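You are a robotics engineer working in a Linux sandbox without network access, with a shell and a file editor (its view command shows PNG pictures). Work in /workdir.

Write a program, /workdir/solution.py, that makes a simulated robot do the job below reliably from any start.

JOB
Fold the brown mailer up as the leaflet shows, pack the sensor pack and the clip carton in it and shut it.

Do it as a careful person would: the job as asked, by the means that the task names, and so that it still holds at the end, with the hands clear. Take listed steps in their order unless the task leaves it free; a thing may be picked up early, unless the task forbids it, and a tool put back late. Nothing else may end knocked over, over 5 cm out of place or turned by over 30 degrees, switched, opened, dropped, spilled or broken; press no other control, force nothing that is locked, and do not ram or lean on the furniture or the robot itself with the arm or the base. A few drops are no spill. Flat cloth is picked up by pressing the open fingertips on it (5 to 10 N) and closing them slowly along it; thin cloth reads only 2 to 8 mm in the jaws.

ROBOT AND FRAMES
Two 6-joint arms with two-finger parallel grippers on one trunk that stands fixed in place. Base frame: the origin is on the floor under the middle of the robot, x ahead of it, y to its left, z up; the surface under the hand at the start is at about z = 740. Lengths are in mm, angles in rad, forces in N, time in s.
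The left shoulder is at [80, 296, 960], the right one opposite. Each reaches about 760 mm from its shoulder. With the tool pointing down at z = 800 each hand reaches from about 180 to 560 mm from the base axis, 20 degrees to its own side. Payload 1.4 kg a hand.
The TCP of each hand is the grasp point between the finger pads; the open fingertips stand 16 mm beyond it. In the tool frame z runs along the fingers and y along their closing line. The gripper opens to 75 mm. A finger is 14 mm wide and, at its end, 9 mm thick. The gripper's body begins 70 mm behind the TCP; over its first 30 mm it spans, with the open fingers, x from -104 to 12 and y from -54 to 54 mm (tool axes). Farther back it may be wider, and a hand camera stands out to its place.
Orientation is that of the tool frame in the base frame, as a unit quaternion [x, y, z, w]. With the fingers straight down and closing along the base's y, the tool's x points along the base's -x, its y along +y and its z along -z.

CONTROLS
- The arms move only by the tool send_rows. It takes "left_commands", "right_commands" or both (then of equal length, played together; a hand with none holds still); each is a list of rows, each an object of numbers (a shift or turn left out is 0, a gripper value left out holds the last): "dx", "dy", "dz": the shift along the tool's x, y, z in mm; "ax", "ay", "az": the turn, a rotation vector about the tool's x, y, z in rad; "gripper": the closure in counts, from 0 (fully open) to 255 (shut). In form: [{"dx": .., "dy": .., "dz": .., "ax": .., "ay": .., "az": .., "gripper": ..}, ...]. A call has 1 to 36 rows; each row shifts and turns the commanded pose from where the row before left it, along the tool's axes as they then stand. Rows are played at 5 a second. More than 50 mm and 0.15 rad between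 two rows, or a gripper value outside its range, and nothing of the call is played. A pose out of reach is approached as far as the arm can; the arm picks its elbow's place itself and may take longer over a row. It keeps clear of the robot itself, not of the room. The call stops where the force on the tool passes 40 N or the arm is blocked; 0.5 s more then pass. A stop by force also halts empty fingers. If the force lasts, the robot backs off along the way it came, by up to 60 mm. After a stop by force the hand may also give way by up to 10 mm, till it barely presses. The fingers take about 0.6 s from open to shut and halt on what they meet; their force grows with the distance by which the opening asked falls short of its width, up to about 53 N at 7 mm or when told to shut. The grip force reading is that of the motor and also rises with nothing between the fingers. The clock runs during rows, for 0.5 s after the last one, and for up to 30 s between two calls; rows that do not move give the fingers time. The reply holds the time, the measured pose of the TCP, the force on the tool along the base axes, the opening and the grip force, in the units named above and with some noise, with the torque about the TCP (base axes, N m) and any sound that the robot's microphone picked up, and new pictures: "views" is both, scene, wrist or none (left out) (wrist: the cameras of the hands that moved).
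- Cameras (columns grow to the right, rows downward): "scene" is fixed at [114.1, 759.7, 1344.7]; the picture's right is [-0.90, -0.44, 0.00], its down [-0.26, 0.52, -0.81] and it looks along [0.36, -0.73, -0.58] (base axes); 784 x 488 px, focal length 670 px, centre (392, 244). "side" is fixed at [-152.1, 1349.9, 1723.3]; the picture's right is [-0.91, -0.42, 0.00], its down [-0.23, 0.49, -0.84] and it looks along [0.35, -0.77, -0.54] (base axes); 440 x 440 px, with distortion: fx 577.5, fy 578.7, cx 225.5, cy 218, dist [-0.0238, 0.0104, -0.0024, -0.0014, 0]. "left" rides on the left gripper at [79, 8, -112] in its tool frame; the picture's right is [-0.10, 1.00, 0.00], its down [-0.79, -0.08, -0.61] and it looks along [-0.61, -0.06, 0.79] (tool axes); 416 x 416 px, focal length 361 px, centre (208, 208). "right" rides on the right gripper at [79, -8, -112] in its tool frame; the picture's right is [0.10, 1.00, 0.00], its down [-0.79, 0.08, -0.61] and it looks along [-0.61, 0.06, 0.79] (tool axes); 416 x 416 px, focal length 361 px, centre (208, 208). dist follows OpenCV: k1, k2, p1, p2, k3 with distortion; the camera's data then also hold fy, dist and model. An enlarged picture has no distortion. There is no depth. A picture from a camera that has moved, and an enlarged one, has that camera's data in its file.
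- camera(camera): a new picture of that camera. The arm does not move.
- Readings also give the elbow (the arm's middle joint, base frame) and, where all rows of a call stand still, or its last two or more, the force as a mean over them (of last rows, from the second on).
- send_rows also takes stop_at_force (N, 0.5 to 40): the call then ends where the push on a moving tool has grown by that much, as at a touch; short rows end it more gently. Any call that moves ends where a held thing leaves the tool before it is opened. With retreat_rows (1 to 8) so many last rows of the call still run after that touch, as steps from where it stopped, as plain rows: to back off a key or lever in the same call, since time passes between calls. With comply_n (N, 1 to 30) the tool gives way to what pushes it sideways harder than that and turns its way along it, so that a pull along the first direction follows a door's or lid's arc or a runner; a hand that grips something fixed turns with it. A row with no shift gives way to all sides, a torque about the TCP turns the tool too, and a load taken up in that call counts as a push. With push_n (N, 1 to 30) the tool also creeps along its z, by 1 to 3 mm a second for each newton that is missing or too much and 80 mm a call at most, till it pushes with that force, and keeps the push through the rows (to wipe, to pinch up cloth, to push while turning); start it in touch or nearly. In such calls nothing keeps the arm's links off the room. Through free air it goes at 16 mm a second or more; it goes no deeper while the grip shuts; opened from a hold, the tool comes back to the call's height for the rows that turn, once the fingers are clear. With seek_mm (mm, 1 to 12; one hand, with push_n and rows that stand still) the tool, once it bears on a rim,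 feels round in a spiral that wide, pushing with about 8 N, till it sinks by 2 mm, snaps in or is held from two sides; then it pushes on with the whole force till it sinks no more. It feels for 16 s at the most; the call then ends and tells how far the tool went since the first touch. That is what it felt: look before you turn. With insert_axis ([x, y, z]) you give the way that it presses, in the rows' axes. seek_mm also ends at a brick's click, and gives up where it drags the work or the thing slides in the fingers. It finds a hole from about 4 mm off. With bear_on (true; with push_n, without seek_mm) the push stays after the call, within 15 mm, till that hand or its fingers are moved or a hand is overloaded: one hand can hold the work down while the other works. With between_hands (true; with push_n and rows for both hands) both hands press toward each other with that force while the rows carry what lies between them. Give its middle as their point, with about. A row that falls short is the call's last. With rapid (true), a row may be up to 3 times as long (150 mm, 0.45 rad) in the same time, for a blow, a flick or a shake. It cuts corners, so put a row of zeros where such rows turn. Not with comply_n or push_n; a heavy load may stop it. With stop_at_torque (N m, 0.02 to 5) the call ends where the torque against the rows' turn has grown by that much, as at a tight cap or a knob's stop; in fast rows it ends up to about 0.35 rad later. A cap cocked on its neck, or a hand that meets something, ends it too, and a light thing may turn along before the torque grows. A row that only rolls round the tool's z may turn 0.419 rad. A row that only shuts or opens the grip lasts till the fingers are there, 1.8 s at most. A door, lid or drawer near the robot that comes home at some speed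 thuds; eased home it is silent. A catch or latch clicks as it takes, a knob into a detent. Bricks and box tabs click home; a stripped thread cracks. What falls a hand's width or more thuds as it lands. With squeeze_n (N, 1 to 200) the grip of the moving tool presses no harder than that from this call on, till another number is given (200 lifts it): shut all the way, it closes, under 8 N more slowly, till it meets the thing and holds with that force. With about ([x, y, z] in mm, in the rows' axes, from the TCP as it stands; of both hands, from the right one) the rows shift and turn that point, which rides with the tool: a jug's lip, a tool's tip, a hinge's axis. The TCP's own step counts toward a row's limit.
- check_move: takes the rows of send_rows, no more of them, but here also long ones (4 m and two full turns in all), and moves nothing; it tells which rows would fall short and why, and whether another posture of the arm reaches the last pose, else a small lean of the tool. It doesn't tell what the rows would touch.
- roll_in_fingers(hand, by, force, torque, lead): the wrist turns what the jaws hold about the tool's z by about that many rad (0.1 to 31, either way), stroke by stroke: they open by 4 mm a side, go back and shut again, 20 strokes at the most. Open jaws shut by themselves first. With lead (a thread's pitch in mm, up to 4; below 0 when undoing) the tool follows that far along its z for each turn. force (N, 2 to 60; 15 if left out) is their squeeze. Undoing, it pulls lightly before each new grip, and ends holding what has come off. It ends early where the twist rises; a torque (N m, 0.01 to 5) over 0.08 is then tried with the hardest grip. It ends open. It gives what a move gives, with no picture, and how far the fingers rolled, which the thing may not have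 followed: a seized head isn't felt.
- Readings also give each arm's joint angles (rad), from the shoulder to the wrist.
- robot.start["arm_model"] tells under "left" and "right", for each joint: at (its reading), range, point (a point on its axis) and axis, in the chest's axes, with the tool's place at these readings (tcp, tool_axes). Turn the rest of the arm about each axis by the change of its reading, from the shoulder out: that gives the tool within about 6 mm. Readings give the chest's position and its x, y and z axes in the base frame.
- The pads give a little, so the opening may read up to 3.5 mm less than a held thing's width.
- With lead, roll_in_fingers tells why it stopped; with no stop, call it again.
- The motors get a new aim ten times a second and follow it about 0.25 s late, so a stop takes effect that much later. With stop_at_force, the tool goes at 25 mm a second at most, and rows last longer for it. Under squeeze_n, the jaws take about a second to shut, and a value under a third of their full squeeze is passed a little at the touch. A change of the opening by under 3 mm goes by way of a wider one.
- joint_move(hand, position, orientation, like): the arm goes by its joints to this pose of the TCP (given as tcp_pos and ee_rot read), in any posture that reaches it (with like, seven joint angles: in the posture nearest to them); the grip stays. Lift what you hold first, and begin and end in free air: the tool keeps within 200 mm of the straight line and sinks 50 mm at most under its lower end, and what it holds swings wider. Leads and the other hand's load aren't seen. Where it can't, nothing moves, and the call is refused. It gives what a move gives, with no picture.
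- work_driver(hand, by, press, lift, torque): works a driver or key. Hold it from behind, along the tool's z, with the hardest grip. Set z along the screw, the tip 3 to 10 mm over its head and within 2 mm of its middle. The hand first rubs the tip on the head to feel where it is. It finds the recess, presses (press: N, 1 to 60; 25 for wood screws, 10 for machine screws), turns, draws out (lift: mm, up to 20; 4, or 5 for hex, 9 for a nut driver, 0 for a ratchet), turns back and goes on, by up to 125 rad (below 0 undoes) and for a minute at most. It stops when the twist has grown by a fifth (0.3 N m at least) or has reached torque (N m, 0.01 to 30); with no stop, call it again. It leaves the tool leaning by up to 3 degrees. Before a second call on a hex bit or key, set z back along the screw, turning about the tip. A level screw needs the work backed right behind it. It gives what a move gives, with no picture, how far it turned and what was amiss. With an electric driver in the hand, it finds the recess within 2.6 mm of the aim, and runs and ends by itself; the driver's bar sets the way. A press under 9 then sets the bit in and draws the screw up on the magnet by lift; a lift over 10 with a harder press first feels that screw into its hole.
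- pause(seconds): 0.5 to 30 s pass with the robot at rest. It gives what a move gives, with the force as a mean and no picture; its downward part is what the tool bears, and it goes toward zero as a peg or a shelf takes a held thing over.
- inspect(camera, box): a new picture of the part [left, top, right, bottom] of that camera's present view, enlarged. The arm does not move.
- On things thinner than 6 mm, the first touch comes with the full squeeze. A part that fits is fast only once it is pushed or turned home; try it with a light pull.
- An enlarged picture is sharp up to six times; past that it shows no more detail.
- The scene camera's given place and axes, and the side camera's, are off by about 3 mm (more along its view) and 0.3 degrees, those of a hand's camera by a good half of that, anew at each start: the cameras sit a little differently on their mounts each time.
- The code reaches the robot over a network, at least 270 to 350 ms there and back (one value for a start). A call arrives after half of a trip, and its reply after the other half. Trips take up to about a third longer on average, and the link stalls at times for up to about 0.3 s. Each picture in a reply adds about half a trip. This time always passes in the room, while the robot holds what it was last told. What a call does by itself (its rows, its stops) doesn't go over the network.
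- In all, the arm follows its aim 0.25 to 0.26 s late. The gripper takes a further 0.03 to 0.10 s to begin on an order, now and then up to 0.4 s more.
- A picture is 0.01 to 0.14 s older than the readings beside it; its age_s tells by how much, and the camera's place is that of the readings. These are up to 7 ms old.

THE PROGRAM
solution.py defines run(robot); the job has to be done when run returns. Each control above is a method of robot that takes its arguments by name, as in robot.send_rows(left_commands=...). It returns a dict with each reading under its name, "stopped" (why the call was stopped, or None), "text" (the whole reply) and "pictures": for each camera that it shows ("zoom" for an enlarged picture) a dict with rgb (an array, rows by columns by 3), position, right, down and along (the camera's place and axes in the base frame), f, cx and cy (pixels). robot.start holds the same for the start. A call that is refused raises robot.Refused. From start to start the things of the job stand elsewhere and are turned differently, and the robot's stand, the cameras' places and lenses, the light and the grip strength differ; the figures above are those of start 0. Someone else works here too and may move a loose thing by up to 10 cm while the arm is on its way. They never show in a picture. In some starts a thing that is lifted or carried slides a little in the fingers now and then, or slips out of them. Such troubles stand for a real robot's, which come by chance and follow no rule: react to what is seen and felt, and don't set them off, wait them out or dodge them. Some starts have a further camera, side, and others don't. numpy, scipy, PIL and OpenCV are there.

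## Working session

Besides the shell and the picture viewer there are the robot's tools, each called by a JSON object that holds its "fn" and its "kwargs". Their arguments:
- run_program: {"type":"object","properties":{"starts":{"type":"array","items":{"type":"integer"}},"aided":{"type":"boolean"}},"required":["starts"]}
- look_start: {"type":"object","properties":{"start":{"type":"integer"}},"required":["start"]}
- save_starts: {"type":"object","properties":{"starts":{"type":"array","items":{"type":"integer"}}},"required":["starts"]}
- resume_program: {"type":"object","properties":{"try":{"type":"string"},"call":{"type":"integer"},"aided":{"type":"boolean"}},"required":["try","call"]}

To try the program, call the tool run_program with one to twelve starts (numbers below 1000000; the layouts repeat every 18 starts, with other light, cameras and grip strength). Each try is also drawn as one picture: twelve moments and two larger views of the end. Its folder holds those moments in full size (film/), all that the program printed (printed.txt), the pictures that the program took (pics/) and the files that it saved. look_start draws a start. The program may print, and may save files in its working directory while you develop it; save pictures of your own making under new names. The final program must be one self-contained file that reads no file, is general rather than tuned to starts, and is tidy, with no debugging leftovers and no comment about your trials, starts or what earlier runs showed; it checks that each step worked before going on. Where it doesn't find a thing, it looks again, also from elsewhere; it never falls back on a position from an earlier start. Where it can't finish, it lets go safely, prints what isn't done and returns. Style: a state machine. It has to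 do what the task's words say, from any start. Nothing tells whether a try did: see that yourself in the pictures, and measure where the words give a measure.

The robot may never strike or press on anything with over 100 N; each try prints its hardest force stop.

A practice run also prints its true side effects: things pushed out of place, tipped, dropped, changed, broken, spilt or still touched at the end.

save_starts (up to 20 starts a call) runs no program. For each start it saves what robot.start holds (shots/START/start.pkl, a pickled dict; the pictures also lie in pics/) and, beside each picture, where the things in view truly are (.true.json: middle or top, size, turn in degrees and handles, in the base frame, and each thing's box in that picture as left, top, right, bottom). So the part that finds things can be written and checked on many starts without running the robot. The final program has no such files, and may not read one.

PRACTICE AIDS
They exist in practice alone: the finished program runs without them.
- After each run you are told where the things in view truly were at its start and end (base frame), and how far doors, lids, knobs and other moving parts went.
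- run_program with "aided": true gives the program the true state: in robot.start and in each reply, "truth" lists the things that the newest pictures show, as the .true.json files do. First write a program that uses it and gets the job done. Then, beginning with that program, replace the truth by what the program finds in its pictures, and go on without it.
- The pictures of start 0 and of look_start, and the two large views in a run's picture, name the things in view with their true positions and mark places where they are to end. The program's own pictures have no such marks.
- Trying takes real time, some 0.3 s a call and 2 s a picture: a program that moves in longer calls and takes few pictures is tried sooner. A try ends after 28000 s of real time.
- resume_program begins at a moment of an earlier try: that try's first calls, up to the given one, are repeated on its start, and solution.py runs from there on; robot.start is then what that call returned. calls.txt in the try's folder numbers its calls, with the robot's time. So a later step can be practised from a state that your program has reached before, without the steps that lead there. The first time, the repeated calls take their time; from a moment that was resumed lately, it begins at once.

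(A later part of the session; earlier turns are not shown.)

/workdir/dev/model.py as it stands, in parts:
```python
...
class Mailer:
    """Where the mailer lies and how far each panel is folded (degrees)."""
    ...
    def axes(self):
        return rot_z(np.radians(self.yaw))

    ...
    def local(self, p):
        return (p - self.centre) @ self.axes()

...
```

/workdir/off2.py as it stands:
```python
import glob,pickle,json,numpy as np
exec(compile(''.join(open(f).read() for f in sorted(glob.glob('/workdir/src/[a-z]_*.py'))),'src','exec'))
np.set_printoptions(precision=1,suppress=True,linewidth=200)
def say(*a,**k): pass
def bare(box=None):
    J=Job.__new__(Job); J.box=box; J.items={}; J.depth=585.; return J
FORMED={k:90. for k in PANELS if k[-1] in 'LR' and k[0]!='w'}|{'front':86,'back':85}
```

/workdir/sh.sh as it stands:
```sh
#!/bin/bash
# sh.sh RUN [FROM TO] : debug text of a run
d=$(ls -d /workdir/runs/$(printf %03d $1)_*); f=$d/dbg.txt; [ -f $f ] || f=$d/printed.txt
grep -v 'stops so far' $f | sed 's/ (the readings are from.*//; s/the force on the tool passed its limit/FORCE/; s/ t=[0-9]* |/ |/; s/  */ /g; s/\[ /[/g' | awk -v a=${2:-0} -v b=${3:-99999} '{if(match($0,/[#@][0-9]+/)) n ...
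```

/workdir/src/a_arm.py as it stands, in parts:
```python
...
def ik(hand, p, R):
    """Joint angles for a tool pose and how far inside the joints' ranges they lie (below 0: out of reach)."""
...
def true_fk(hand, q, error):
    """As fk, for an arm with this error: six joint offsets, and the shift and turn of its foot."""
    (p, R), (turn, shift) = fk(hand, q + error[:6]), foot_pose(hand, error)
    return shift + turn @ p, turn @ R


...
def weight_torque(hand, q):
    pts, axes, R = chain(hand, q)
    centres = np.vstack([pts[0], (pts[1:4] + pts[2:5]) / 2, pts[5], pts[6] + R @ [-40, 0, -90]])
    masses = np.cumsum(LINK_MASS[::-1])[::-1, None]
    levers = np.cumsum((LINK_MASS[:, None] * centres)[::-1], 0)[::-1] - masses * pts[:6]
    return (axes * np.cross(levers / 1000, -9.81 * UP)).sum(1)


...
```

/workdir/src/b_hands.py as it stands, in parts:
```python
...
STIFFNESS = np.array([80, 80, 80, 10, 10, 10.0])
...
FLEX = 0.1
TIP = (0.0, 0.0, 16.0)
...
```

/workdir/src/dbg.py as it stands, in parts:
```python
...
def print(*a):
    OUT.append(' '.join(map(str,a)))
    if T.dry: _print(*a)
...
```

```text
truly, parts that move: brown mailer right back ear turns from 90 (shut) to 0 (open) degrees: 0 at the start, -36.8 to 157.8 on the way, 89.9 at the end; brown mailer right wall top turns from 90 (shut) to 0 (open) degrees: 0 at the start, 0 to 68.4 on the way, 54.2 at the end; brown mailer right inner wall turns from 90 (shut) to 0 (open) degrees: 0 at the start, 0 to 125.3 on the way, 125.3 at the end; brown mailer right outer wall turns from 90 (shut) to 0 (open) degrees: -0 at the start, -2.6 to 90.6 on the way, 90.4 at the end; brown mailer right lid wing turns from 90 (shut) to 0 (open) degrees: 0 at the start, -4.2 to 0.5 on the way, 0.1 at the end; brown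 mailer right front ear turns from 90 (shut) to 0 (open) degrees: -0 at the start, -9.6 to 158.5 on the way, 89.9 at the end; brown mailer back wall turns from 90 (shut) to 0 (open) degrees: -0 at the start, -0 to 152.1 on the way, 81.9 at the end; brown mailer lid turns from 90 (shut) to 0 (open) degrees: -0 at the start, -81.5 to 6.2 on the way, -44.9 at the end
END #524 t=1403 cpu=14 real=1480..2598 | 278,-307,-132 f=82 b=82 lid=-45 tR=54 iR=125 feL=86 beL=82

start 13: the program ran to its end; ended at 1434 s after 531 calls; force stops 1, the hardest at 41 N; side effects: none; picture: runs/061_start13/film.png
truly, at the start (base frame, mm): brown mailer middle [481.0, -60.0, 741.0], turned 11.0 degrees; sensor pack middle [446.0, 373.0, 748.0], turned -16.0 degrees; brown mailer inside top [481.0, -56.0, 742.0], turned 11.0 degrees; clip carton middle [400.0, -306.0, 748.0], turned -127.0 degrees; brown mailer left lid wing middle [352.0, 83.0, 741.0], turned to 0.0 degrees (shut 90.0, open 0.0); brown mailer tuck flap middle [434.0, 178.0, 741.0], turned to -0.0 degrees (shut 90.0, open 0.0); brown mailer left back ear middle [361.0, -1.0, 741.0], turned to 0.0 degrees (shut 90.0, open 0.0); brown mailer lid middle [449.0, 101.0, 741.0], turned to -0.0 degrees (shut 90.0, open 0.0); brown mailer back wall middle [465.0, 21.0, 741.0], turned to -0.0 degrees (shut 90.0, open 0.0); brown mailer left wall top middle [338.0, -88.0, 741.0], turned to -0.0 degrees (shut 90.0, open 0.0); brown mailer left outer wall middle [369.0, -82.0, 741.0], turned to -0.0 degrees (shut 90.0, open 0.0); brown mailer left inner wall middle [308.0, -94.0, 741.0], turned to -0.0 degrees (shut 90.0, open 0.0); brown mailer right lid wing middle [546.0, 122.0, 741.0], turned to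 0.0 degrees (shut 90.0, open 0.0); brown mailer right back ear middle [570.0, 41.0, 741.0], turned to 0.0 degrees (shut 90.0, open 0.0); brown mailer left front ear middle [393.0, -160.0, 741.0], turned to -0.0 degrees (shut 90.0, open 0.0); brown mailer front wall middle [498.0, -140.0, 741.0], turned to 0.0 degrees (shut 90.0, open 0.0)
truly, at the end (base frame, mm): brown mailer middle [282.0, -68.0, 741.0], turned -80.0 degrees; sensor pack middle [409.0, 411.0, 748.0], turned 0.0 degrees; brown mailer inside top [286.0, -67.0, 742.0], turned -80.0 degrees; clip carton middle [407.0, -408.0, 748.0], turned -180.0 degrees; brown mailer right wall top middle [304.0, -188.0, 789.0], turned to 41.1 degrees (shut 90.0, open 0.0); brown mailer right inner wall middle [299.0, -163.0, 803.0], turned to 62.7 degrees (shut 90.0, open 0.0); brown mailer right lid wing middle [401.0, -147.0, 833.0], turned to -0.3 degrees (shut 90.0, open 0.0); brown mailer right outer wall middle [301.0, -170.0, 764.0], turned to 51.1 degrees (shut 90.0, open 0.0); brown mailer right front ear middle [266.0, -158.0, 770.0], turned to 85.2 degrees (shut 90.0, open 0.0); brown mailer right back ear middle [331.0, -142.0, 772.0], turned to 93.5 degrees (shut 90.0, open 0.0); brown mailer left inner wall middle [250.0, 106.0, 742.0], turned to -0.2 degrees (shut 90.0, open 0.0); brown mailer left lid wing middle [365.0, 48.0, 833.0], turned to 0.3 degrees (shut 90.0, open 0.0); brown mailer lid middle [382.0, -49.0, 832.0], turned to -41.2 degrees (shut 90.0, open 0.0); brown mailer front wall middle [228.0, -78.0, 770.0], turned to 86.8 degrees (shut 90.0, open 0.0); brown mailer back wall middle [339.0, -58.0, 770.0], turned to 81.3 degrees (shut 90.0, open 0.0); brown mailer left wall top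 middle [255.0, 76.0, 742.0], turned to -0.4 degrees (shut 90.0, open 0.0)
truly, parts that move: brown mailer left lid wing turns from 90 (shut) to 0 (open) degrees: 0 at the start, -1.4 to 0.7 on the way, 0.3 at the end; brown mailer tuck flap turns from 90 (shut) to 0 (open) degrees: -0 at the start, -4.5 to 3.3 on the way, 1 at the end; brown mailer left back ear turns from 90 (shut) to 0 (open) degrees: 0 at the start, -36.1 to 163.3 on the way, 84.2 at the end; brown mailer lid turns from 90 (shut) to 0 (open) degrees: -0 at the start, -80 to 5.8 on the way, -41.2 at the end; brown mailer back wall turns from 90 (shut) to 0 (open) degrees: -0 at the start, -0 to 152 on the way, 81.3 at the end; brown mailer left wall top turns from 90 (shut) to 0 (open) degrees: -0 at the start, -0.4 to -0 on the way, -0.4 at the end; brown mailer left outer wall turns from 90 (shut) to 0 (open) degrees: -0 at the start, -3 to 0.9 on the way, 0.6 at the end; brown mailer left inner wall turns from 90 (shut) to 0 (open) degrees: -0 at the start, -0.2 to -0 on the way, -0.2 at the end
END #531 t=1432 cpu=15 real=1479..2574 | 282,-69,-80 f=87 b=81 lid=-41 feR=85 beR=94 oR=51 tR=41 iR=63 feL=69 beL=84

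start 15: the program ran to its end; ended at 1559 s after 613 calls; force stops 0; side effects: none; picture: runs/061_start15/film.png
truly, at the start (base frame, mm): brown mailer middle [326.0, 162.0, 741.0], turned -106.0 degrees; sensor pack middle [505.0, 366.0, 748.0], turned -17.0 degrees; brown mailer inside top [330.0, 161.0, 742.0], turned -106.0 degrees; clip carton middle [350.0, -263.0, 748.0], turned -56.0 degrees; brown mailer left inner wall middle [375.0, 332.0, 741.0], turned to 0.0 degrees (shut 90.0, open 0.0); brown mailer left front ear middle [278.0, 287.0, 741.0], turned to -0.0 degrees (shut 90.0, open 0.0); brown mailer left wall top middle [366.0, 302.0, 741.0], turned to 0.0 degrees (shut 90.0, open 0.0); brown mailer left outer wall middle [358.0, 272.0, 741.0], turned to -0.0 degrees (shut 90.0, open 0.0); brown mailer left back ear middle [433.0, 242.0, 741.0], turned to 0.0 degrees (shut 90.0, open 0.0)
truly, at the end (base frame, mm): brown mailer middle [237.0, -313.0, 774.0], turned -87.0 degrees; sensor pack middle [492.0, 460.0, 748.0], turned 0.0 degrees; brown mailer inside top [241.0, -313.0, 772.0], turned -87.0 degrees; clip carton middle [415.0, -409.0, 748.0], turned 0.0 degrees; brown mailer right inner wall middle [277.0, -406.0, 820.0], turned to 72.1 degrees (shut 90.0, open 0.0); brown mailer front wall middle [210.0, -314.0, 831.0], turned to 83.2 degrees (shut 90.0, open 0.0); brown mailer right front ear middle [233.0, -399.0, 818.0], turned to 83.9 degrees (shut 90.0, open 0.0); brown mailer right wall top middle [272.0, -434.0, 811.0], turned to 39.7 degrees (shut 90.0, open 0.0); brown mailer right outer wall middle [255.0, -416.0, 792.0], turned to 50.8 degrees (shut 90.0, open 0.0); brown mailer right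 back ear middle [293.0, -396.0, 775.0], turned to 84.7 degrees (shut 90.0, open 0.0); brown mailer left front ear middle [225.0, -227.0, 818.0], turned to 83.3 degrees (shut 90.0, open 0.0); brown mailer back wall middle [303.0, -310.0, 757.0], turned to 71.1 degrees (shut 90.0, open 0.0); brown mailer lid middle [379.0, -306.0, 765.0], turned to -41.3 degrees (shut 90.0, open 0.0); brown mailer left back ear middle [286.0, -224.0, 775.0], turned to 82.8 degrees (shut 90.0, open 0.0); brown mailer right lid wing middle [385.0, -405.0, 764.0], turned to -0.9 degrees (shut 90.0, open 0.0); brown mailer left outer wall middle [232.0, -198.0, 774.0], turned to 0.7 degrees (shut 90.0, open 0.0)
truly, parts that move: brown mailer left inner wall turns from 90 (shut) to 0 (open) degrees: 0 at the start, 0 to 0.4 on the way, 0.4 at the end; brown mailer left front ear turns from 90 (shut) to 0 (open) degrees: -0 at the start, -8.9 to 161.9 on the way, 83.3 at the end; brown mailer left wall top turns from 90 (shut) to 0 (open) degrees: 0 at the start, 0 to 1.1 on the way, 0.7 at the end; brown mailer left outer wall turns from 90 (shut) to 0 (open) degrees: -0 at the start, -2.7 to 1.4 on the way, 0.7 at the end; brown mailer left back ear turns from 90 (shut) to 0 (open) degrees: 0 at the start, -21.4 to 161.2 on the way, 82.8 at the end; brown mailer front wall turns from 90 (shut) to 0 (open) degrees: 0 at the start, -36.8 to 145.4 on the way, 83.2 at the end; brown mailer back wall turns from 90 (shut) to 0 (open) degrees: -0 at the start, -0 to 152.8 on the way, 71.1 at the end; brown mailer left lid wing turns from 90 (shut) to 0 (open) degrees: 0 at the start, -4.2 to 0.5 on the way, 0.2 at the end
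END #613 t=1559 cpu=19 real=1503..2725 | 235,-312,-87 f=83 b=71 lid=-41 feR=84 beR=85 oR=51 tR=40 iR=72 feL=83 beL=83

start 16: the program ran to its end; ended at 1606 s after 626 calls; force stops 1, the hardest at 48 N; side effects: none; picture: runs/061_start16/film.png
truly, at the start (base frame, mm): brown mailer middle [325.0, 67.0, 741.0], turned -59.0 degrees; sensor pack middle [532.0, 208.0, 750.0], turned -51.0 degrees; brown mailer inside top [328.0, 69.0, 742.0], turned -59.0 degrees; clip carton middle [479.0, -207.0, 748.0], turned -144.0 degrees; brown mailer left back ear middle [338.0, 201.0, 741.0], turned to 0.0 degrees (shut 90.0, open 0.0); brown mailer left wall top middle [248.0, 192.0, 741.0], turned to 0.0 degrees (shut 90.0, open 0.0); brown mailer left outer wall middle [265.0, 165.0, 741.0], turned to 0.0 degrees (shut 90.0, open 0.0); brown mailer left lid wing middle [414.0, 238.0, 741.0], turned to 0.0 degrees (shut 90.0, open 0.0); brown mailer left inner wall middle [232.0, 218.0, 741.0], turned to 0.0 degrees (shut 90.0, open 0.0); brown mailer back wall middle [395.0, 110.0, 741.0], turned to -0.0 degrees (shut 90.0, open 0.0); brown mailer lid middle [464.0, 153.0, 741.0], turned to -0.0 degrees (shut 90.0, open 0.0); brown mailer left front ear middle [200.0, 116.0, 741.0], turned to -0.0 degrees (shut 90.0, open 0.0); brown mailer tuck flap middle [531.0, 193.0, 741.0], turned to -0.0 degrees (shut 90.0, open 0.0); brown mailer front wall middle [255.0, 24.0, 741.0], turned to 0.0 degrees (shut 90.0, open 0.0); brown mailer right back ear middle [449.0, 18.0, 741.0], turned to 0.0 degrees (shut 90.0, open 0.0); brown mailer right lid wing middle [517.0, 69.0, 741.0], turned to 0.0 degrees (shut 90.0, open 0.0)
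truly, at the end (base frame, mm): brown mailer middle [225.0, -314.0, 741.0], turned -88.0 degrees; sensor pack middle [412.0, 409.0, 748.0], turned 0.0 degrees; brown mailer inside top [229.0, -313.0, 742.0], turned -88.0 degrees; clip carton middle [415.0, -409.0, 748.0], turned 180.0 degrees; brown mailer tuck flap middle [388.0, -309.0, 879.0], turned to 0.8 degrees (shut 90.0, open 0.0); brown mailer lid middle [326.0, -311.0, 831.0], turned to -45.1 degrees (shut 90.0, open 0.0); brown mailer right lid wing middle [331.0, -410.0, 831.0], turned to -1.4 degrees (shut 90.0, open 0.0); brown mailer left lid wing middle [325.0, -211.0, 831.0], turned to -1.4 degrees (shut 90.0, open 0.0); brown mailer right inner wall middle [228.0, -408.0, 800.0], turned to 76.0 degrees (shut 90.0, open 0.0); brown mailer back wall middle [282.0, -312.0, 770.0], turned to 83.2 degrees (shut 90.0, open 0.0); brown mailer right back ear middle [261.0, -392.0, 771.0], turned to 100.5 degrees (shut 90.0, open 0.0); brown mailer right outer wall middle [228.0, -417.0, 764.0], turned to 51.8 degrees (shut 90.0, open 0.0); brown mailer right front ear middle [196.0, -399.0, 769.0], turned to 88.1 degrees (shut 90.0, open 0.0); brown mailer left back ear middle [256.0, -225.0, 771.0], turned to 79.8 degrees (shut 90.0, open 0.0); brown mailer front wall middle [170.0, -315.0, 770.0], turned to 87.3 degrees (shut 90.0, open 0.0); brown mailer left front ear middle [191.0, -229.0, 769.0], turned to 84.5 degrees (shut 90.0, open 0.0)
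truly, parts that move: brown mailer left back ear turns from 90 (shut) to 0 (open) degrees: 0 at the start, -36.9 to 155.8 on the way, 79.8 at the end; brown mailer left wall top turns from 90 (shut) to 0 (open) degrees: 0 at the start, 0 to 0.7 on the way, 0.7 at the end; brown mailer left outer wall turns from 90 (shut) to 0 (open) degrees: 0 at the start, -2.9 to 1.7 on the way, 0.4 at the end; brown mailer left lid wing turns from 90 (shut) to 0 (open) degrees: 0 at the start, -1.4 to 0.6 on the way, -1.4 at the end; brown mailer left inner wall turns from 90 (shut) to 0 (open) degrees: 0 at the start, 0 to 0.7 on the way, 0.7 at the end; brown mailer back wall turns from 90 (shut) to 0 (open) degrees: -0 at the start, -0 to 152.2 on the way, 83.2 at the end; brown mailer lid turns from 90 (shut) to 0 (open) degrees: -0 at the start, -79.7 to 6.1 on the way, -45.1 at the end; brown mailer left front ear turns from 90 (shut) to 0 (open) degrees: -0 at the start, -10.6 to 164.4 on the way, 84.5 at the end
END #626 t=1604 cpu=22 real=1500..2777 | 221,-315,-88 f=87 b=83 lid=-45 feR=88 beR=100 oR=52 tR=35 iR=76 feL=84 beL=80
```

```bash
cd /workdir; for d in runs/061*; do echo $d $(grep '^@' $d/dbg.txt | tail -1 | cut -d'|' -f1) $(grep -c ': the' $d/dbg.txt); done
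```

```text
runs/061_start0 @533 FOLD EARS R t=1444 8
runs/061_start1 @647 ROLL SIDE R t=1694 13
runs/061_start10 @563 FOLD EARS L t=1468 6
runs/061_start11 @524 ROLL SIDE R t=1403 9
runs/061_start13 @531 FOLD EARS L t=1432 5
runs/061_start15 @613 ROLL SIDE R t=1559 20
runs/061_start16 @626 ROLL SIDE R t=1604 10
runs/061_start2 @548 ROLL SIDE R t=1395 16
runs/061_start3 @692 PACK SENSOR PACK t=1820 10
runs/061_start4 @786 PRESS LID t=2117 2
runs/061_start5 @514 FOLD EARS R t=1383 6
runs/061_start8 @545 ROLL SIDE R t=1492 12
```

```bash
cd /workdir
W=135 ./sh.sh 61 0 0 >/dev/null; sed -i 's|d=$(ls -d /workdir/runs/$(printf %03d $1)_\*)|d=$(ls -d /workdir/runs/$(printf %03d ${1%_*})_start$([[ $1 == *_* ]] \&\& echo ${1#*_} \|\| echo "*"))|' sh.sh; W=135 ./sh.sh 61_0 340 470; echo; W=135 ./sh.sh 61_11 440 530
```

```text
@348 CARRY TO PACK | 414,12,-100 f=86 b=78 lid=-41 beR=-16 beL=-18
 #348 carry left [-40, 0, 0] 11.9 
 #353 pinched [-42.1 -52. 32.5] err[0.1 0.9 1.5] F[-1.5 -3.1 0.1] g1 | 413,10,-100 f=87 b=77 lid=-41 beR=-16 beL=-16 z744.0 t3
@370 FOLD EARS R | 421,-1,-91 f=86 b=77 lid=-41 beR=-14 beL=-18
 #377 ear [51.8 45.1 18.6] err[-3.2 2.8 2.5] F[1. -0.9 0.9] g0 | 421,-1,-91 f=68 b=76 lid=-41 beR=156 beL=-18
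 #382 ear [55. -47.8 14.1] err[0.1 -5.6 -1.9] F[0.9 1. -1.6] g0 | 421,-1,-91 f=66 b=76 lid=-41 feR=162 beR=81 beL=-18
@401 FOLD EARS L | 421,-1,-91 f=69 b=76 lid=-44 feR=85 beR=81 beL=-18
 #408 ear [-53.9 46.4 18.4] err[1. 4.1 2.4] F[-1.1 -0.3 -0.1] g0 | 421,-1,-91 f=70 b=71 lid=-44 feR=85 beR=81 beL=156
 >>#412 stopped in row 4 (left hand): FORCE at 40 N
fold ears L: the arm was stopped: stopped in row 4 (left hand): FORCE at 40 N
@431 FOLD EARS R | 422,-10,-91 f=70 b=66 lid=-45 feR=84 beR=63 beL=81
 #438 ear [52.5 46.3 17.4] err[-2.4 3.1 1.4] F[1.1 -1.8 0.1] g0 | 421,-10,-91 f=70 b=63 lid=-45 feR=84 beR=152 beL=81
@457 FOLD EARS L | 421,-10,-91 f=70 b=66 lid=-45 feR=84 beR=84 beL=81
 >>#463 stopped in row 4 (left hand): FORCE at 40 N
fold ears L: the arm was stopped: stopped in row 4 (left hand): FORCE at 40 N

@456 ROLL SIDE R | 422,-1,-91 f=87 b=83 lid=-47 feR=82 beR=78 tR=16 iR=3 feL=87 beL=83
 #463 up [40.9 -6. 55.2] err[4.2 -1. -0.9] F[1. -1.5 2. ] g56 | 422,-1,-91 f=84 b=78 lid=-47 feR=91 beR=97 oR=91 tR=68 iR=31 feL=87 beL
 #467 over [56.1 -6.6 28.5] err[0.3 -1.6 -0.4] F[-0.9 -0. 1.1] g32 | 422,0,-91 f=84 b=79 lid=-46 tR=58 feL=87 beL=83
 #469 squeezed [83.9 -7.2 26.1] err[-0.9 1.2 4.1] F[-0.7 1.2 2.7] g5 | 421,6,-90 f=84 b=80 lid=-46 tR=57 iR=123 feL=87 beL=82 z742.0 t1
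 #475 squeezed [83.6 -8.3 27.4] err[-1.4 1.9 1.3] F[-1.5 2.5 0.9] g5 | 424,7,-90 f=84 b=82 lid=-46 tR=60 iR=120 feL=87 beL=82 z742.0 t1
 #481 squeezed [83.8 -8. 28.6] err[-1. 0.8 1.2] F[0.4 1.2 0.4] g5 | 426,8,-91 f=84 b=82 lid=-45 tR=61 iR=119 feL=87 beL=82 z742.0 t0
@502 ROLL SIDE R | 278,-257,-90 f=82 b=82 lid=-45 tR=54 iR=125 feL=86 beL=82
 #503 tight right -2 need -5 
 >>#504 heard: thud
 >>#505 right hand out of reach, approached as far as the arm can: row 15 (row 15: the arm would meet the robot's body; short by 4.0 mm
roll side R: the arm was stopped: a pose was out of reach
 #511 tight left -3 need 17 
 >>#512 left hand out of reach, approached as far as the arm can: row 16 (row 16: the arm would meet the robot's body; short by 14.0 mm
roll side R: the arm was stopped: a pose was out of reach
 #512 tight left -3 need 10 
@513 ROLL SIDE R | 279,-308,-132 f=82 b=82 lid=-45 tR=54 iR=125 feL=86 beL=82
 #514 tight right -2 need -5 
 >>#516 right hand out of reach, approached as far as the arm can: row 15 (row 15: the arm would meet the robot's body; short by 4.0 mm
roll side R: the arm was stopped: a pose was out of reach
 #522 tight left -3 need 17 
 >>#523 left hand out of reach, approached as far as the arm can: row 16 (row 16: the arm would meet the robot's body; short by 12.0 mm
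roll side R: the arm was stopped: a pose was out of reach
 #523 tight left -5 need 9 
@524 ROLL SIDE R | 278,-307,-132 f=82 b=82 lid=-45 tR=54 iR=125 feL=86 beL=82
END #524 t=1403 cpu=14 real=1480..2598 | 278,-307,-132 f=82 b=82 lid=-45 tR=54 iR=125 feL=86 beL=82./sh.sh: line 3: [: too many arguments
grep: /workdir/runs/061_start0: Is a directory
grep: /workdir/runs/061_start1: Is a directory
grep: /workdir/runs/061_start10: Is a directory
grep: /workdir/runs/061_start11: Is a directory
grep: /workdir/runs/061_start13: Is a directory
grep: /workdir/runs/061_start15: Is a directory
grep: /workdir/runs/061_start16: Is a directory
grep: /workdir/runs/061_start2: Is a directory
grep: /workdir/runs/061_start3: Is a directory
grep: /workdir/runs/061_start4: Is a directory
grep: /workdir/runs/061_start5: Is a directory
```

```bash
cd /workdir; for s in 1 2 3 4 5 8 10 13 15 16; do echo "== $s"; n=$(grep -m1 '^@.*FOLD EARS R' runs/061_start$s/dbg.txt | sed 's/@//; s/ .*//'); ./sh.sh 61_$s $n 9999 | grep -v "tight\|holder\|carry \|pinched\|pried\|edge\|out of reach\| ear \|was stopped" | sed 's/\[[^|]*|/|/; s/ lid=-4[0-9]//; s/| [0-9]*,[-0-9]*,-[0-9]* f/| f/2; s/FOLD //; s/ SIDE//' | awk '/^ #/{sub(/\| [0-9]+,[-0-9]+,-[0-9]+/,"")} {print}' | head -${H:-11} | cut -c1-105; done
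```

```text
== 1
@372 EARS R | 422,-0,-91 f=87 b=77 beR=-14 beL=-19
@403 EARS L | 422,-0,-91 f=70 b=77 feR=86 beR=83 beL=-18
 >>#414 stopped in row 4 (left hand): FORCE at 40 N
@433 EARS R | 424,-17,-92 f=70 b=71 feR=85 beR=65 beL=82
@459 EARS L | 424,-17,-92 f=70 b=66 feR=85 beR=85 beL=82
@485 SQUARE WALLS R | 424,-17,-92 f=74 b=66 feR=85 beR=85 feL=88 beL=82
 #487 back  f=74 b=92 feR=85 beR=80 feL=88 beL=82
 #491 front  f=92 b=83 feR=89 beR=80 feL=88 beL=82
@507 PRY R | 423,-17,-92 f=88 b=83 feR=86 beR=80 feL=88 beL=82
@535 ROLL R | 423,-17,-92 f=87 b=83 feR=86 beR=80 tR=7 iR=12 feL=88 beL=82
 #542 up  f=87 b=80 feR=90 beR=94 oR=90 tR=65 iR=38 feL=88 beL=82
== 2
@348 EARS R | 419,1,-90 f=87 b=78 beR=-16 beL=-20
@379 EARS L | 420,1,-91 f=70 b=77 feR=82 beR=84 beL=-19
@410 SQUARE WALLS R | 420,1,-91 f=72 b=70 feR=82 beR=84 feL=85 beL=82
 #412 back  f=72 b=92 feR=82 beR=78 feL=85 beL=82
 #416 front  f=92 b=83 feR=82 beR=79 feL=85 beL=82
@432 PRY R | 420,1,-91 f=88 b=83 feR=80 beR=79 feL=85 beL=82
@460 ROLL R | 420,1,-91 f=87 b=83 feR=80 beR=79 tR=14 iR=6 feL=85 beL=82
 #467 up  f=83 b=80 feR=92 beR=97 oR=91 tR=72 iR=28 feL=85 beL=82
 #471 over  f=83 b=80 feR=89 beR=91 oR=89 tR=67 iR=78 feL=85 beL=82
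 #473 squeezed  f=83 b=81 tR=66 iR=114 feL=85 beL=81 z742.0 t1
 #479 squeezed  f=83 b=82 tR=65 iR=115 feL=84 beL=81 z742.0 t0
== 3
@357 EARS R | 418,-1,-89 f=87 b=77 beR=-18 beL=-13
@388 EARS L | 419,-1,-89 f=70 b=72 feR=85 beR=84 beL=-13
 >>#399 stopped in row 4 (left hand): FORCE at 40 N
@418 EARS R | 420,-18,-90 f=70 b=69 feR=85 beR=65 beL=80
@444 EARS L | 420,-18,-90 f=70 b=66 feR=85 beR=86 beL=80
@470 SQUARE WALLS R | 420,-18,-90 f=73 b=66 feR=85 beR=86 feL=86 beL=80
 #472 back  f=73 b=92 feR=85 beR=84 feL=86 beL=80
 #476 front  f=92 b=83 feR=86 beR=85 feL=86 beL=80
@492 PRY R | 420,-18,-90 f=88 b=83 feR=85 beR=85 feL=86 beL=80
@520 ROLL R | 420,-18,-90 f=88 b=83 feR=85 beR=85 tR=8 iR=12 feL=86 beL=80
 #527 up  f=86 b=82 feR=90 beR=90 oR=90 tR=65 iR=36 feL=86 beL=80
== 4
@351 EARS R | 417,-4,-90 f=87 b=76 beR=-17 beL=-13
@382 EARS L | 417,-4,-90 f=70 b=72 feR=83 beR=83 beL=-13
 >>#393 stopped in row 4 (left hand): FORCE at 40 N
@412 EARS R | 418,-20,-91 f=70 b=70 feR=83 beR=64 beL=83
@438 EARS L | 418,-20,-91 f=70 b=63 feR=83 beR=85 beL=83
@464 SQUARE WALLS R | 419,-20,-91 f=72 b=63 feR=83 beR=85 feL=87 beL=83
 #466 back  f=72 b=92 feR=83 beR=80 feL=87 beL=83
 #470 front  f=92 b=83 feR=85 beR=81 feL=87 beL=83
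@486 PRY R | 418,-20,-92 f=88 b=82 feR=83 beR=81 feL=87 beL=83
@514 ROLL R | 418,-20,-92 f=88 b=82 feR=83 beR=81 tR=15 iR=5 feL=87 beL=83
 #521 up  f=85 b=81 feR=90 beR=94 oR=90 tR=73 iR=28 feL=87 beL=83
== 5
@351 EARS R | 415,-3,-90 f=87 b=76 beR=-19 beL=-14
@382 EARS L | 415,-3,-90 f=70 b=74 feR=85 beR=84 beL=-14
 >>#393 stopped in row 4 (left hand): FORCE at 40 N
@412 EARS R | 416,-24,-92 f=70 b=72 feR=85 beR=65 beL=81
@438 EARS L | 416,-24,-92 f=70 b=64 feR=85 beR=85 beL=81
 >>#444 stopped in row 4 (left hand): FORCE at 40 N
@463 EARS R | 416,-37,-93 f=70 b=64 feR=85 beR=67 beL=81
@489 EARS L | 416,-37,-93 f=70 b=66 feR=85 beR=87 beL=81
 >>#495 stopped in row 4 (left hand): FORCE at 40 N
@514 EARS R | 416,-48,-94 f=70 b=66 feR=85 beR=69 beL=81
END #514 t=1383 cpu=16 real=1455..2556 | 416,-48,-94 f=70 b=66 feR=85 beR=69 beL=81
== 8
@341 EARS R | 418,-2,-89 f=87 b=78 beR=-22 beL=-16
@372 EARS L | 419,-0,-87 f=73 b=75 feR=87 beR=80 beL=-16
@403 SQUARE WALLS R | 419,-0,-87 f=75 b=72 feR=87 beR=80 feL=86 beL=82
 #405 back  f=75 b=92 feR=87 beR=76 feL=86 beL=82
 #409 front  f=92 b=84 feR=88 beR=76 feL=86 beL=82
@425 PRY R | 417,-0,-87 f=88 b=83 feR=87 beR=76 feL=86 beL=82
@453 ROLL R | 418,-0,-87 f=88 b=83 feR=87 beR=76 tR=8 iR=11 feL=86 beL=82
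 #460 up  f=87 b=78 feR=90 beR=96 oR=90 tR=64 iR=38 feL=86 beL=82
 #464 over  f=87 b=78 tR=55 feL=86 beL=82
 #466 squeezed  f=87 b=79 tR=53 iR=126 feL=86 beL=82 z742.0 t1
 #472 squeezed  f=87 b=81 tR=55 iR=125 feL=86 beL=82 z742.0 t1
== 10
@298 EARS R | 421,1,-90 f=88 b=78 beR=-17 beL=-19
@329 EARS L | 423,3,-89 f=72 b=81 feR=86 beR=80 beL=-18
@360 SQUARE WALLS R | 424,3,-89 f=73 b=70 feR=86 beR=80 feL=85 beL=82
 #362 back  f=73 b=92 feR=86 beR=74 feL=85 beL=82
 #366 front  f=92 b=83 feR=90 beR=74 feL=85 beL=82
@382 PRY R | 423,2,-89 f=88 b=83 feR=86 beR=74 feL=85 beL=82
@410 ROLL R | 423,2,-89 f=88 b=83 feR=86 beR=74 tR=15 iR=5 feL=85 beL=82
 #417 up  f=87 b=76 feR=90 beR=98 oR=90 tR=62 iR=38 feL=85 beL=82
 #421 over  f=87 b=77 tR=48 iR=94 feL=85 beL=82
 >>#422 stopped in row 4 (right hand): the held thing left the tool; the commanded pose is now the measur
@438 SQUARE WALLS L | 414,15,-92 f=87 b=77 feR=86 beR=80 oR=51 tR=34 iR=59 feL=84 beL=81
== 13
@351 EARS R | 418,-2,-90 f=86 b=76 beR=-17 beL=-13
@382 EARS L | 419,-2,-90 f=70 b=73 feR=85 beR=84 beL=-13
@413 SQUARE WALLS R | 419,-2,-90 f=75 b=71 feR=85 beR=84 feL=87 beL=85
 #415 back  f=75 b=92 feR=85 beR=80 feL=87 beL=85
 #419 front  f=92 b=83 feR=87 beR=82 feL=87 beL=85
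@435 PRY R | 418,-2,-90 f=87 b=83 feR=85 beR=82 feL=87 beL=85
@463 ROLL R | 418,-2,-90 f=87 b=83 feR=85 beR=82 tR=16 iR=2 feL=87 beL=85
@489 EARS L | 350,160,-103 f=75 b=76 feR=85 beR=84 oR=40 tR=33 iR=6 feL=68 beL=85
fold ears L: the left hand cannot reach there
@512 EARS L | 297,-67,-79 f=76 b=72 lid=-38 feR=85 beR=83 oR=40 tR=32 iR=49 feL=69 beL=84
 >>#515 stopped in row 3 (right hand): FORCE at 41 N
== 15
@401 EARS R | 422,0,-90 f=86 b=78 beR=-15 beL=-20
@432 EARS L | 422,-1,-91 f=70 b=78 feR=84 beR=86 beL=-20
@463 SQUARE WALLS R | 422,-1,-91 f=74 b=71 feR=84 beR=86 feL=84 beL=84
 #465 back  f=74 b=92 feR=84 beR=78 feL=84 beL=84
 #469 front  f=92 b=83 feR=87 beR=79 feL=84 beL=84
@485 PRY R | 422,-1,-91 f=87 b=83 feR=84 beR=79 feL=84 beL=84
@513 ROLL R | 422,-1,-91 f=87 b=83 feR=84 beR=79 tR=15 iR=6 feL=84 beL=84
 #520 up  f=85 b=80 feR=90 beR=97 oR=90 tR=72 iR=28 feL=84 beL=84
 #524 over  f=85 b=80 feR=90 beR=92 oR=90 tR=67 iR=75 feL=84 beL=84
 #526 squeezed  f=85 b=81 tR=67 iR=113 feL=84 beL=84 z745.0 t2
 #532 squeezed  f=85 b=82 tR=65 iR=115 feL=84 beL=84 z744.0 t2
== 16
@379 EARS R | 418,-3,-90 f=87 b=77 beR=-18 beL=-14
@410 EARS L | 420,-2,-89 f=80 b=72 feR=88 beR=80 beL=-14
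@441 SQUARE WALLS R | 420,-2,-89 f=75 b=68 feR=88 beR=80 feL=86 beL=81
 #443 back  f=75 b=92 feR=88 beR=76 feL=86 beL=81
 #447 front  f=92 b=83 feR=90 beR=77 feL=86 beL=81
@463 PRY R | 420,-2,-89 f=88 b=83 feR=88 beR=77 feL=86 beL=81
@491 ROLL R | 420,-2,-89 f=87 b=83 feR=88 beR=77 tR=7 iR=12 feL=86 beL=81
 #498 up  f=87 b=78 feR=90 beR=96 oR=90 tR=62 iR=39 feL=86 beL=81
 #502 over  f=87 b=78 tR=55 feL=86 beL=81
 #504 squeezed  f=87 b=79 tR=54 iR=126 feL=85 beL=81 z742.0 t1
 #510 squeezed  f=87 b=81 tR=56 iR=124 feL=85 beL=81
```

```bash
cd /workdir
W=170 ./sh.sh 61_13 463 488 | head -8; W=170 ./sh.sh 61_3 600 660 | grep -v "^ #.*tight" | head -16;  cat > /tmp/a.py <<'E'
exec(open('/workdir/off2.py').read())
L=[pickle.loads(e) for e in pickle.load(open('/workdir/runs/061_start4/log.pkl','rb'))]; M=pickle.load(open('/workdir/runs/061_start4/marks.pkl','rb'))[382]
b=Mailer(*M['box'])
for e in L:
    if 389<=e['n']<=393:
        q=ik('left',np.array(e['left_tcp_pos']),Rotation.from_quat(e['left_ee_rot']).as_matrix())[0]; p,R=true_fk('left',q+FLEX*weight_torque('left',q)/STIFFNESS,np.array(M['offset']['left']))
        print(e['n'],b.local(p+R@TIP),np.array(e['left_ft_force'])@b.axes(),[(k,e['things'][k][0]) for k in ('front wall','left front ear')],e['things']['brown mailer'][1:])
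E
python3 /tmp/a.py
```

```text
@463 ROLL SIDE R | 418,-2,-90 f=87 b=83 lid=-46 feR=85 beR=82 tR=16 iR=2 feL=87 beL=85
 >>#470 right hand out of reach, approached as far as the arm can: row 14 (row 14: the arm would meet the other arm; short by 1.0 mm and 0.052 rad)
roll side R: the arm was stopped: a pose was out of reach
@616 PACK SENSOR PACK | 417,-12,-90 f=86 b=84 lid=-44
 #619 pick left 0 12 
 #624 held [-424.3 -13.9 -1.1] err[-1.3 -2.9 -3.6] F[0.3 -0.5 0.4] g49 | 417,-12,-90 f=86 b=84 lid=-44
 >>#628 left hand out of reach, approached as far as the arm can: row 1 (row 1: the arm can't take that pose from this posture; short by 0.0 mm and 0.087 rad)
pack sensor pack: the arm was stopped: a pose was out of reach
 >>#630 left hand out of reach, approached as far as the arm can: row 1 (row 1: the arm can't take that pose from this posture; short by 13.0 mm and 0.0 rad)
backing off: the arm was stopped: a pose was out of reach
@644 PACK SENSOR PACK | 436,23,-75 f=86 b=84 lid=-42
 #647 pick left 0 -6 
 #653 held [-26.7 -50.3 60.9] err[-11.8 -33.6 56.4] F[-2.6 -5.8 21.3] g0 | 436,23,-75 f=91 b=84 lid=-42
pack sensor pack: the fingers missed the sensor pack
389 [-58.2  39.2  14.4] [-0.7 -1.6  0.5] [('front wall', 70.1), ('left front ear', -0.9)] ([418.0, -6.0, 741.0], -90.0, 0)
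390 [-106.9   38.1   12.3] [ 0.2 -1.1 -0.1] [('front wall', 70.1), ('left front ear', -0.9)] ([418.0, -6.0, 741.0], -90.0, 0)
391 [-152.    34.5   52.7] [ 0.5  0.7 -0.1] [('front wall', 70.1), ('left front ear', -0.9)] ([418.0, -6.0, 741.0], -90.0, 0)
392 [-167.2  -81.5   28. ] [ 0.4  1.3 -0.5] [('front wall', 70.1), ('left front ear', -0.9)] ([418.0, -6.0, 741.0], -90.0, 0)
393 [-158.7  -83.4    4.9] [0.4 0.2 0.8] [('front wall', 70.1), ('left front ear', -0.9)] ([418.0, -6.0, 741.0], -90.0, 0)
```

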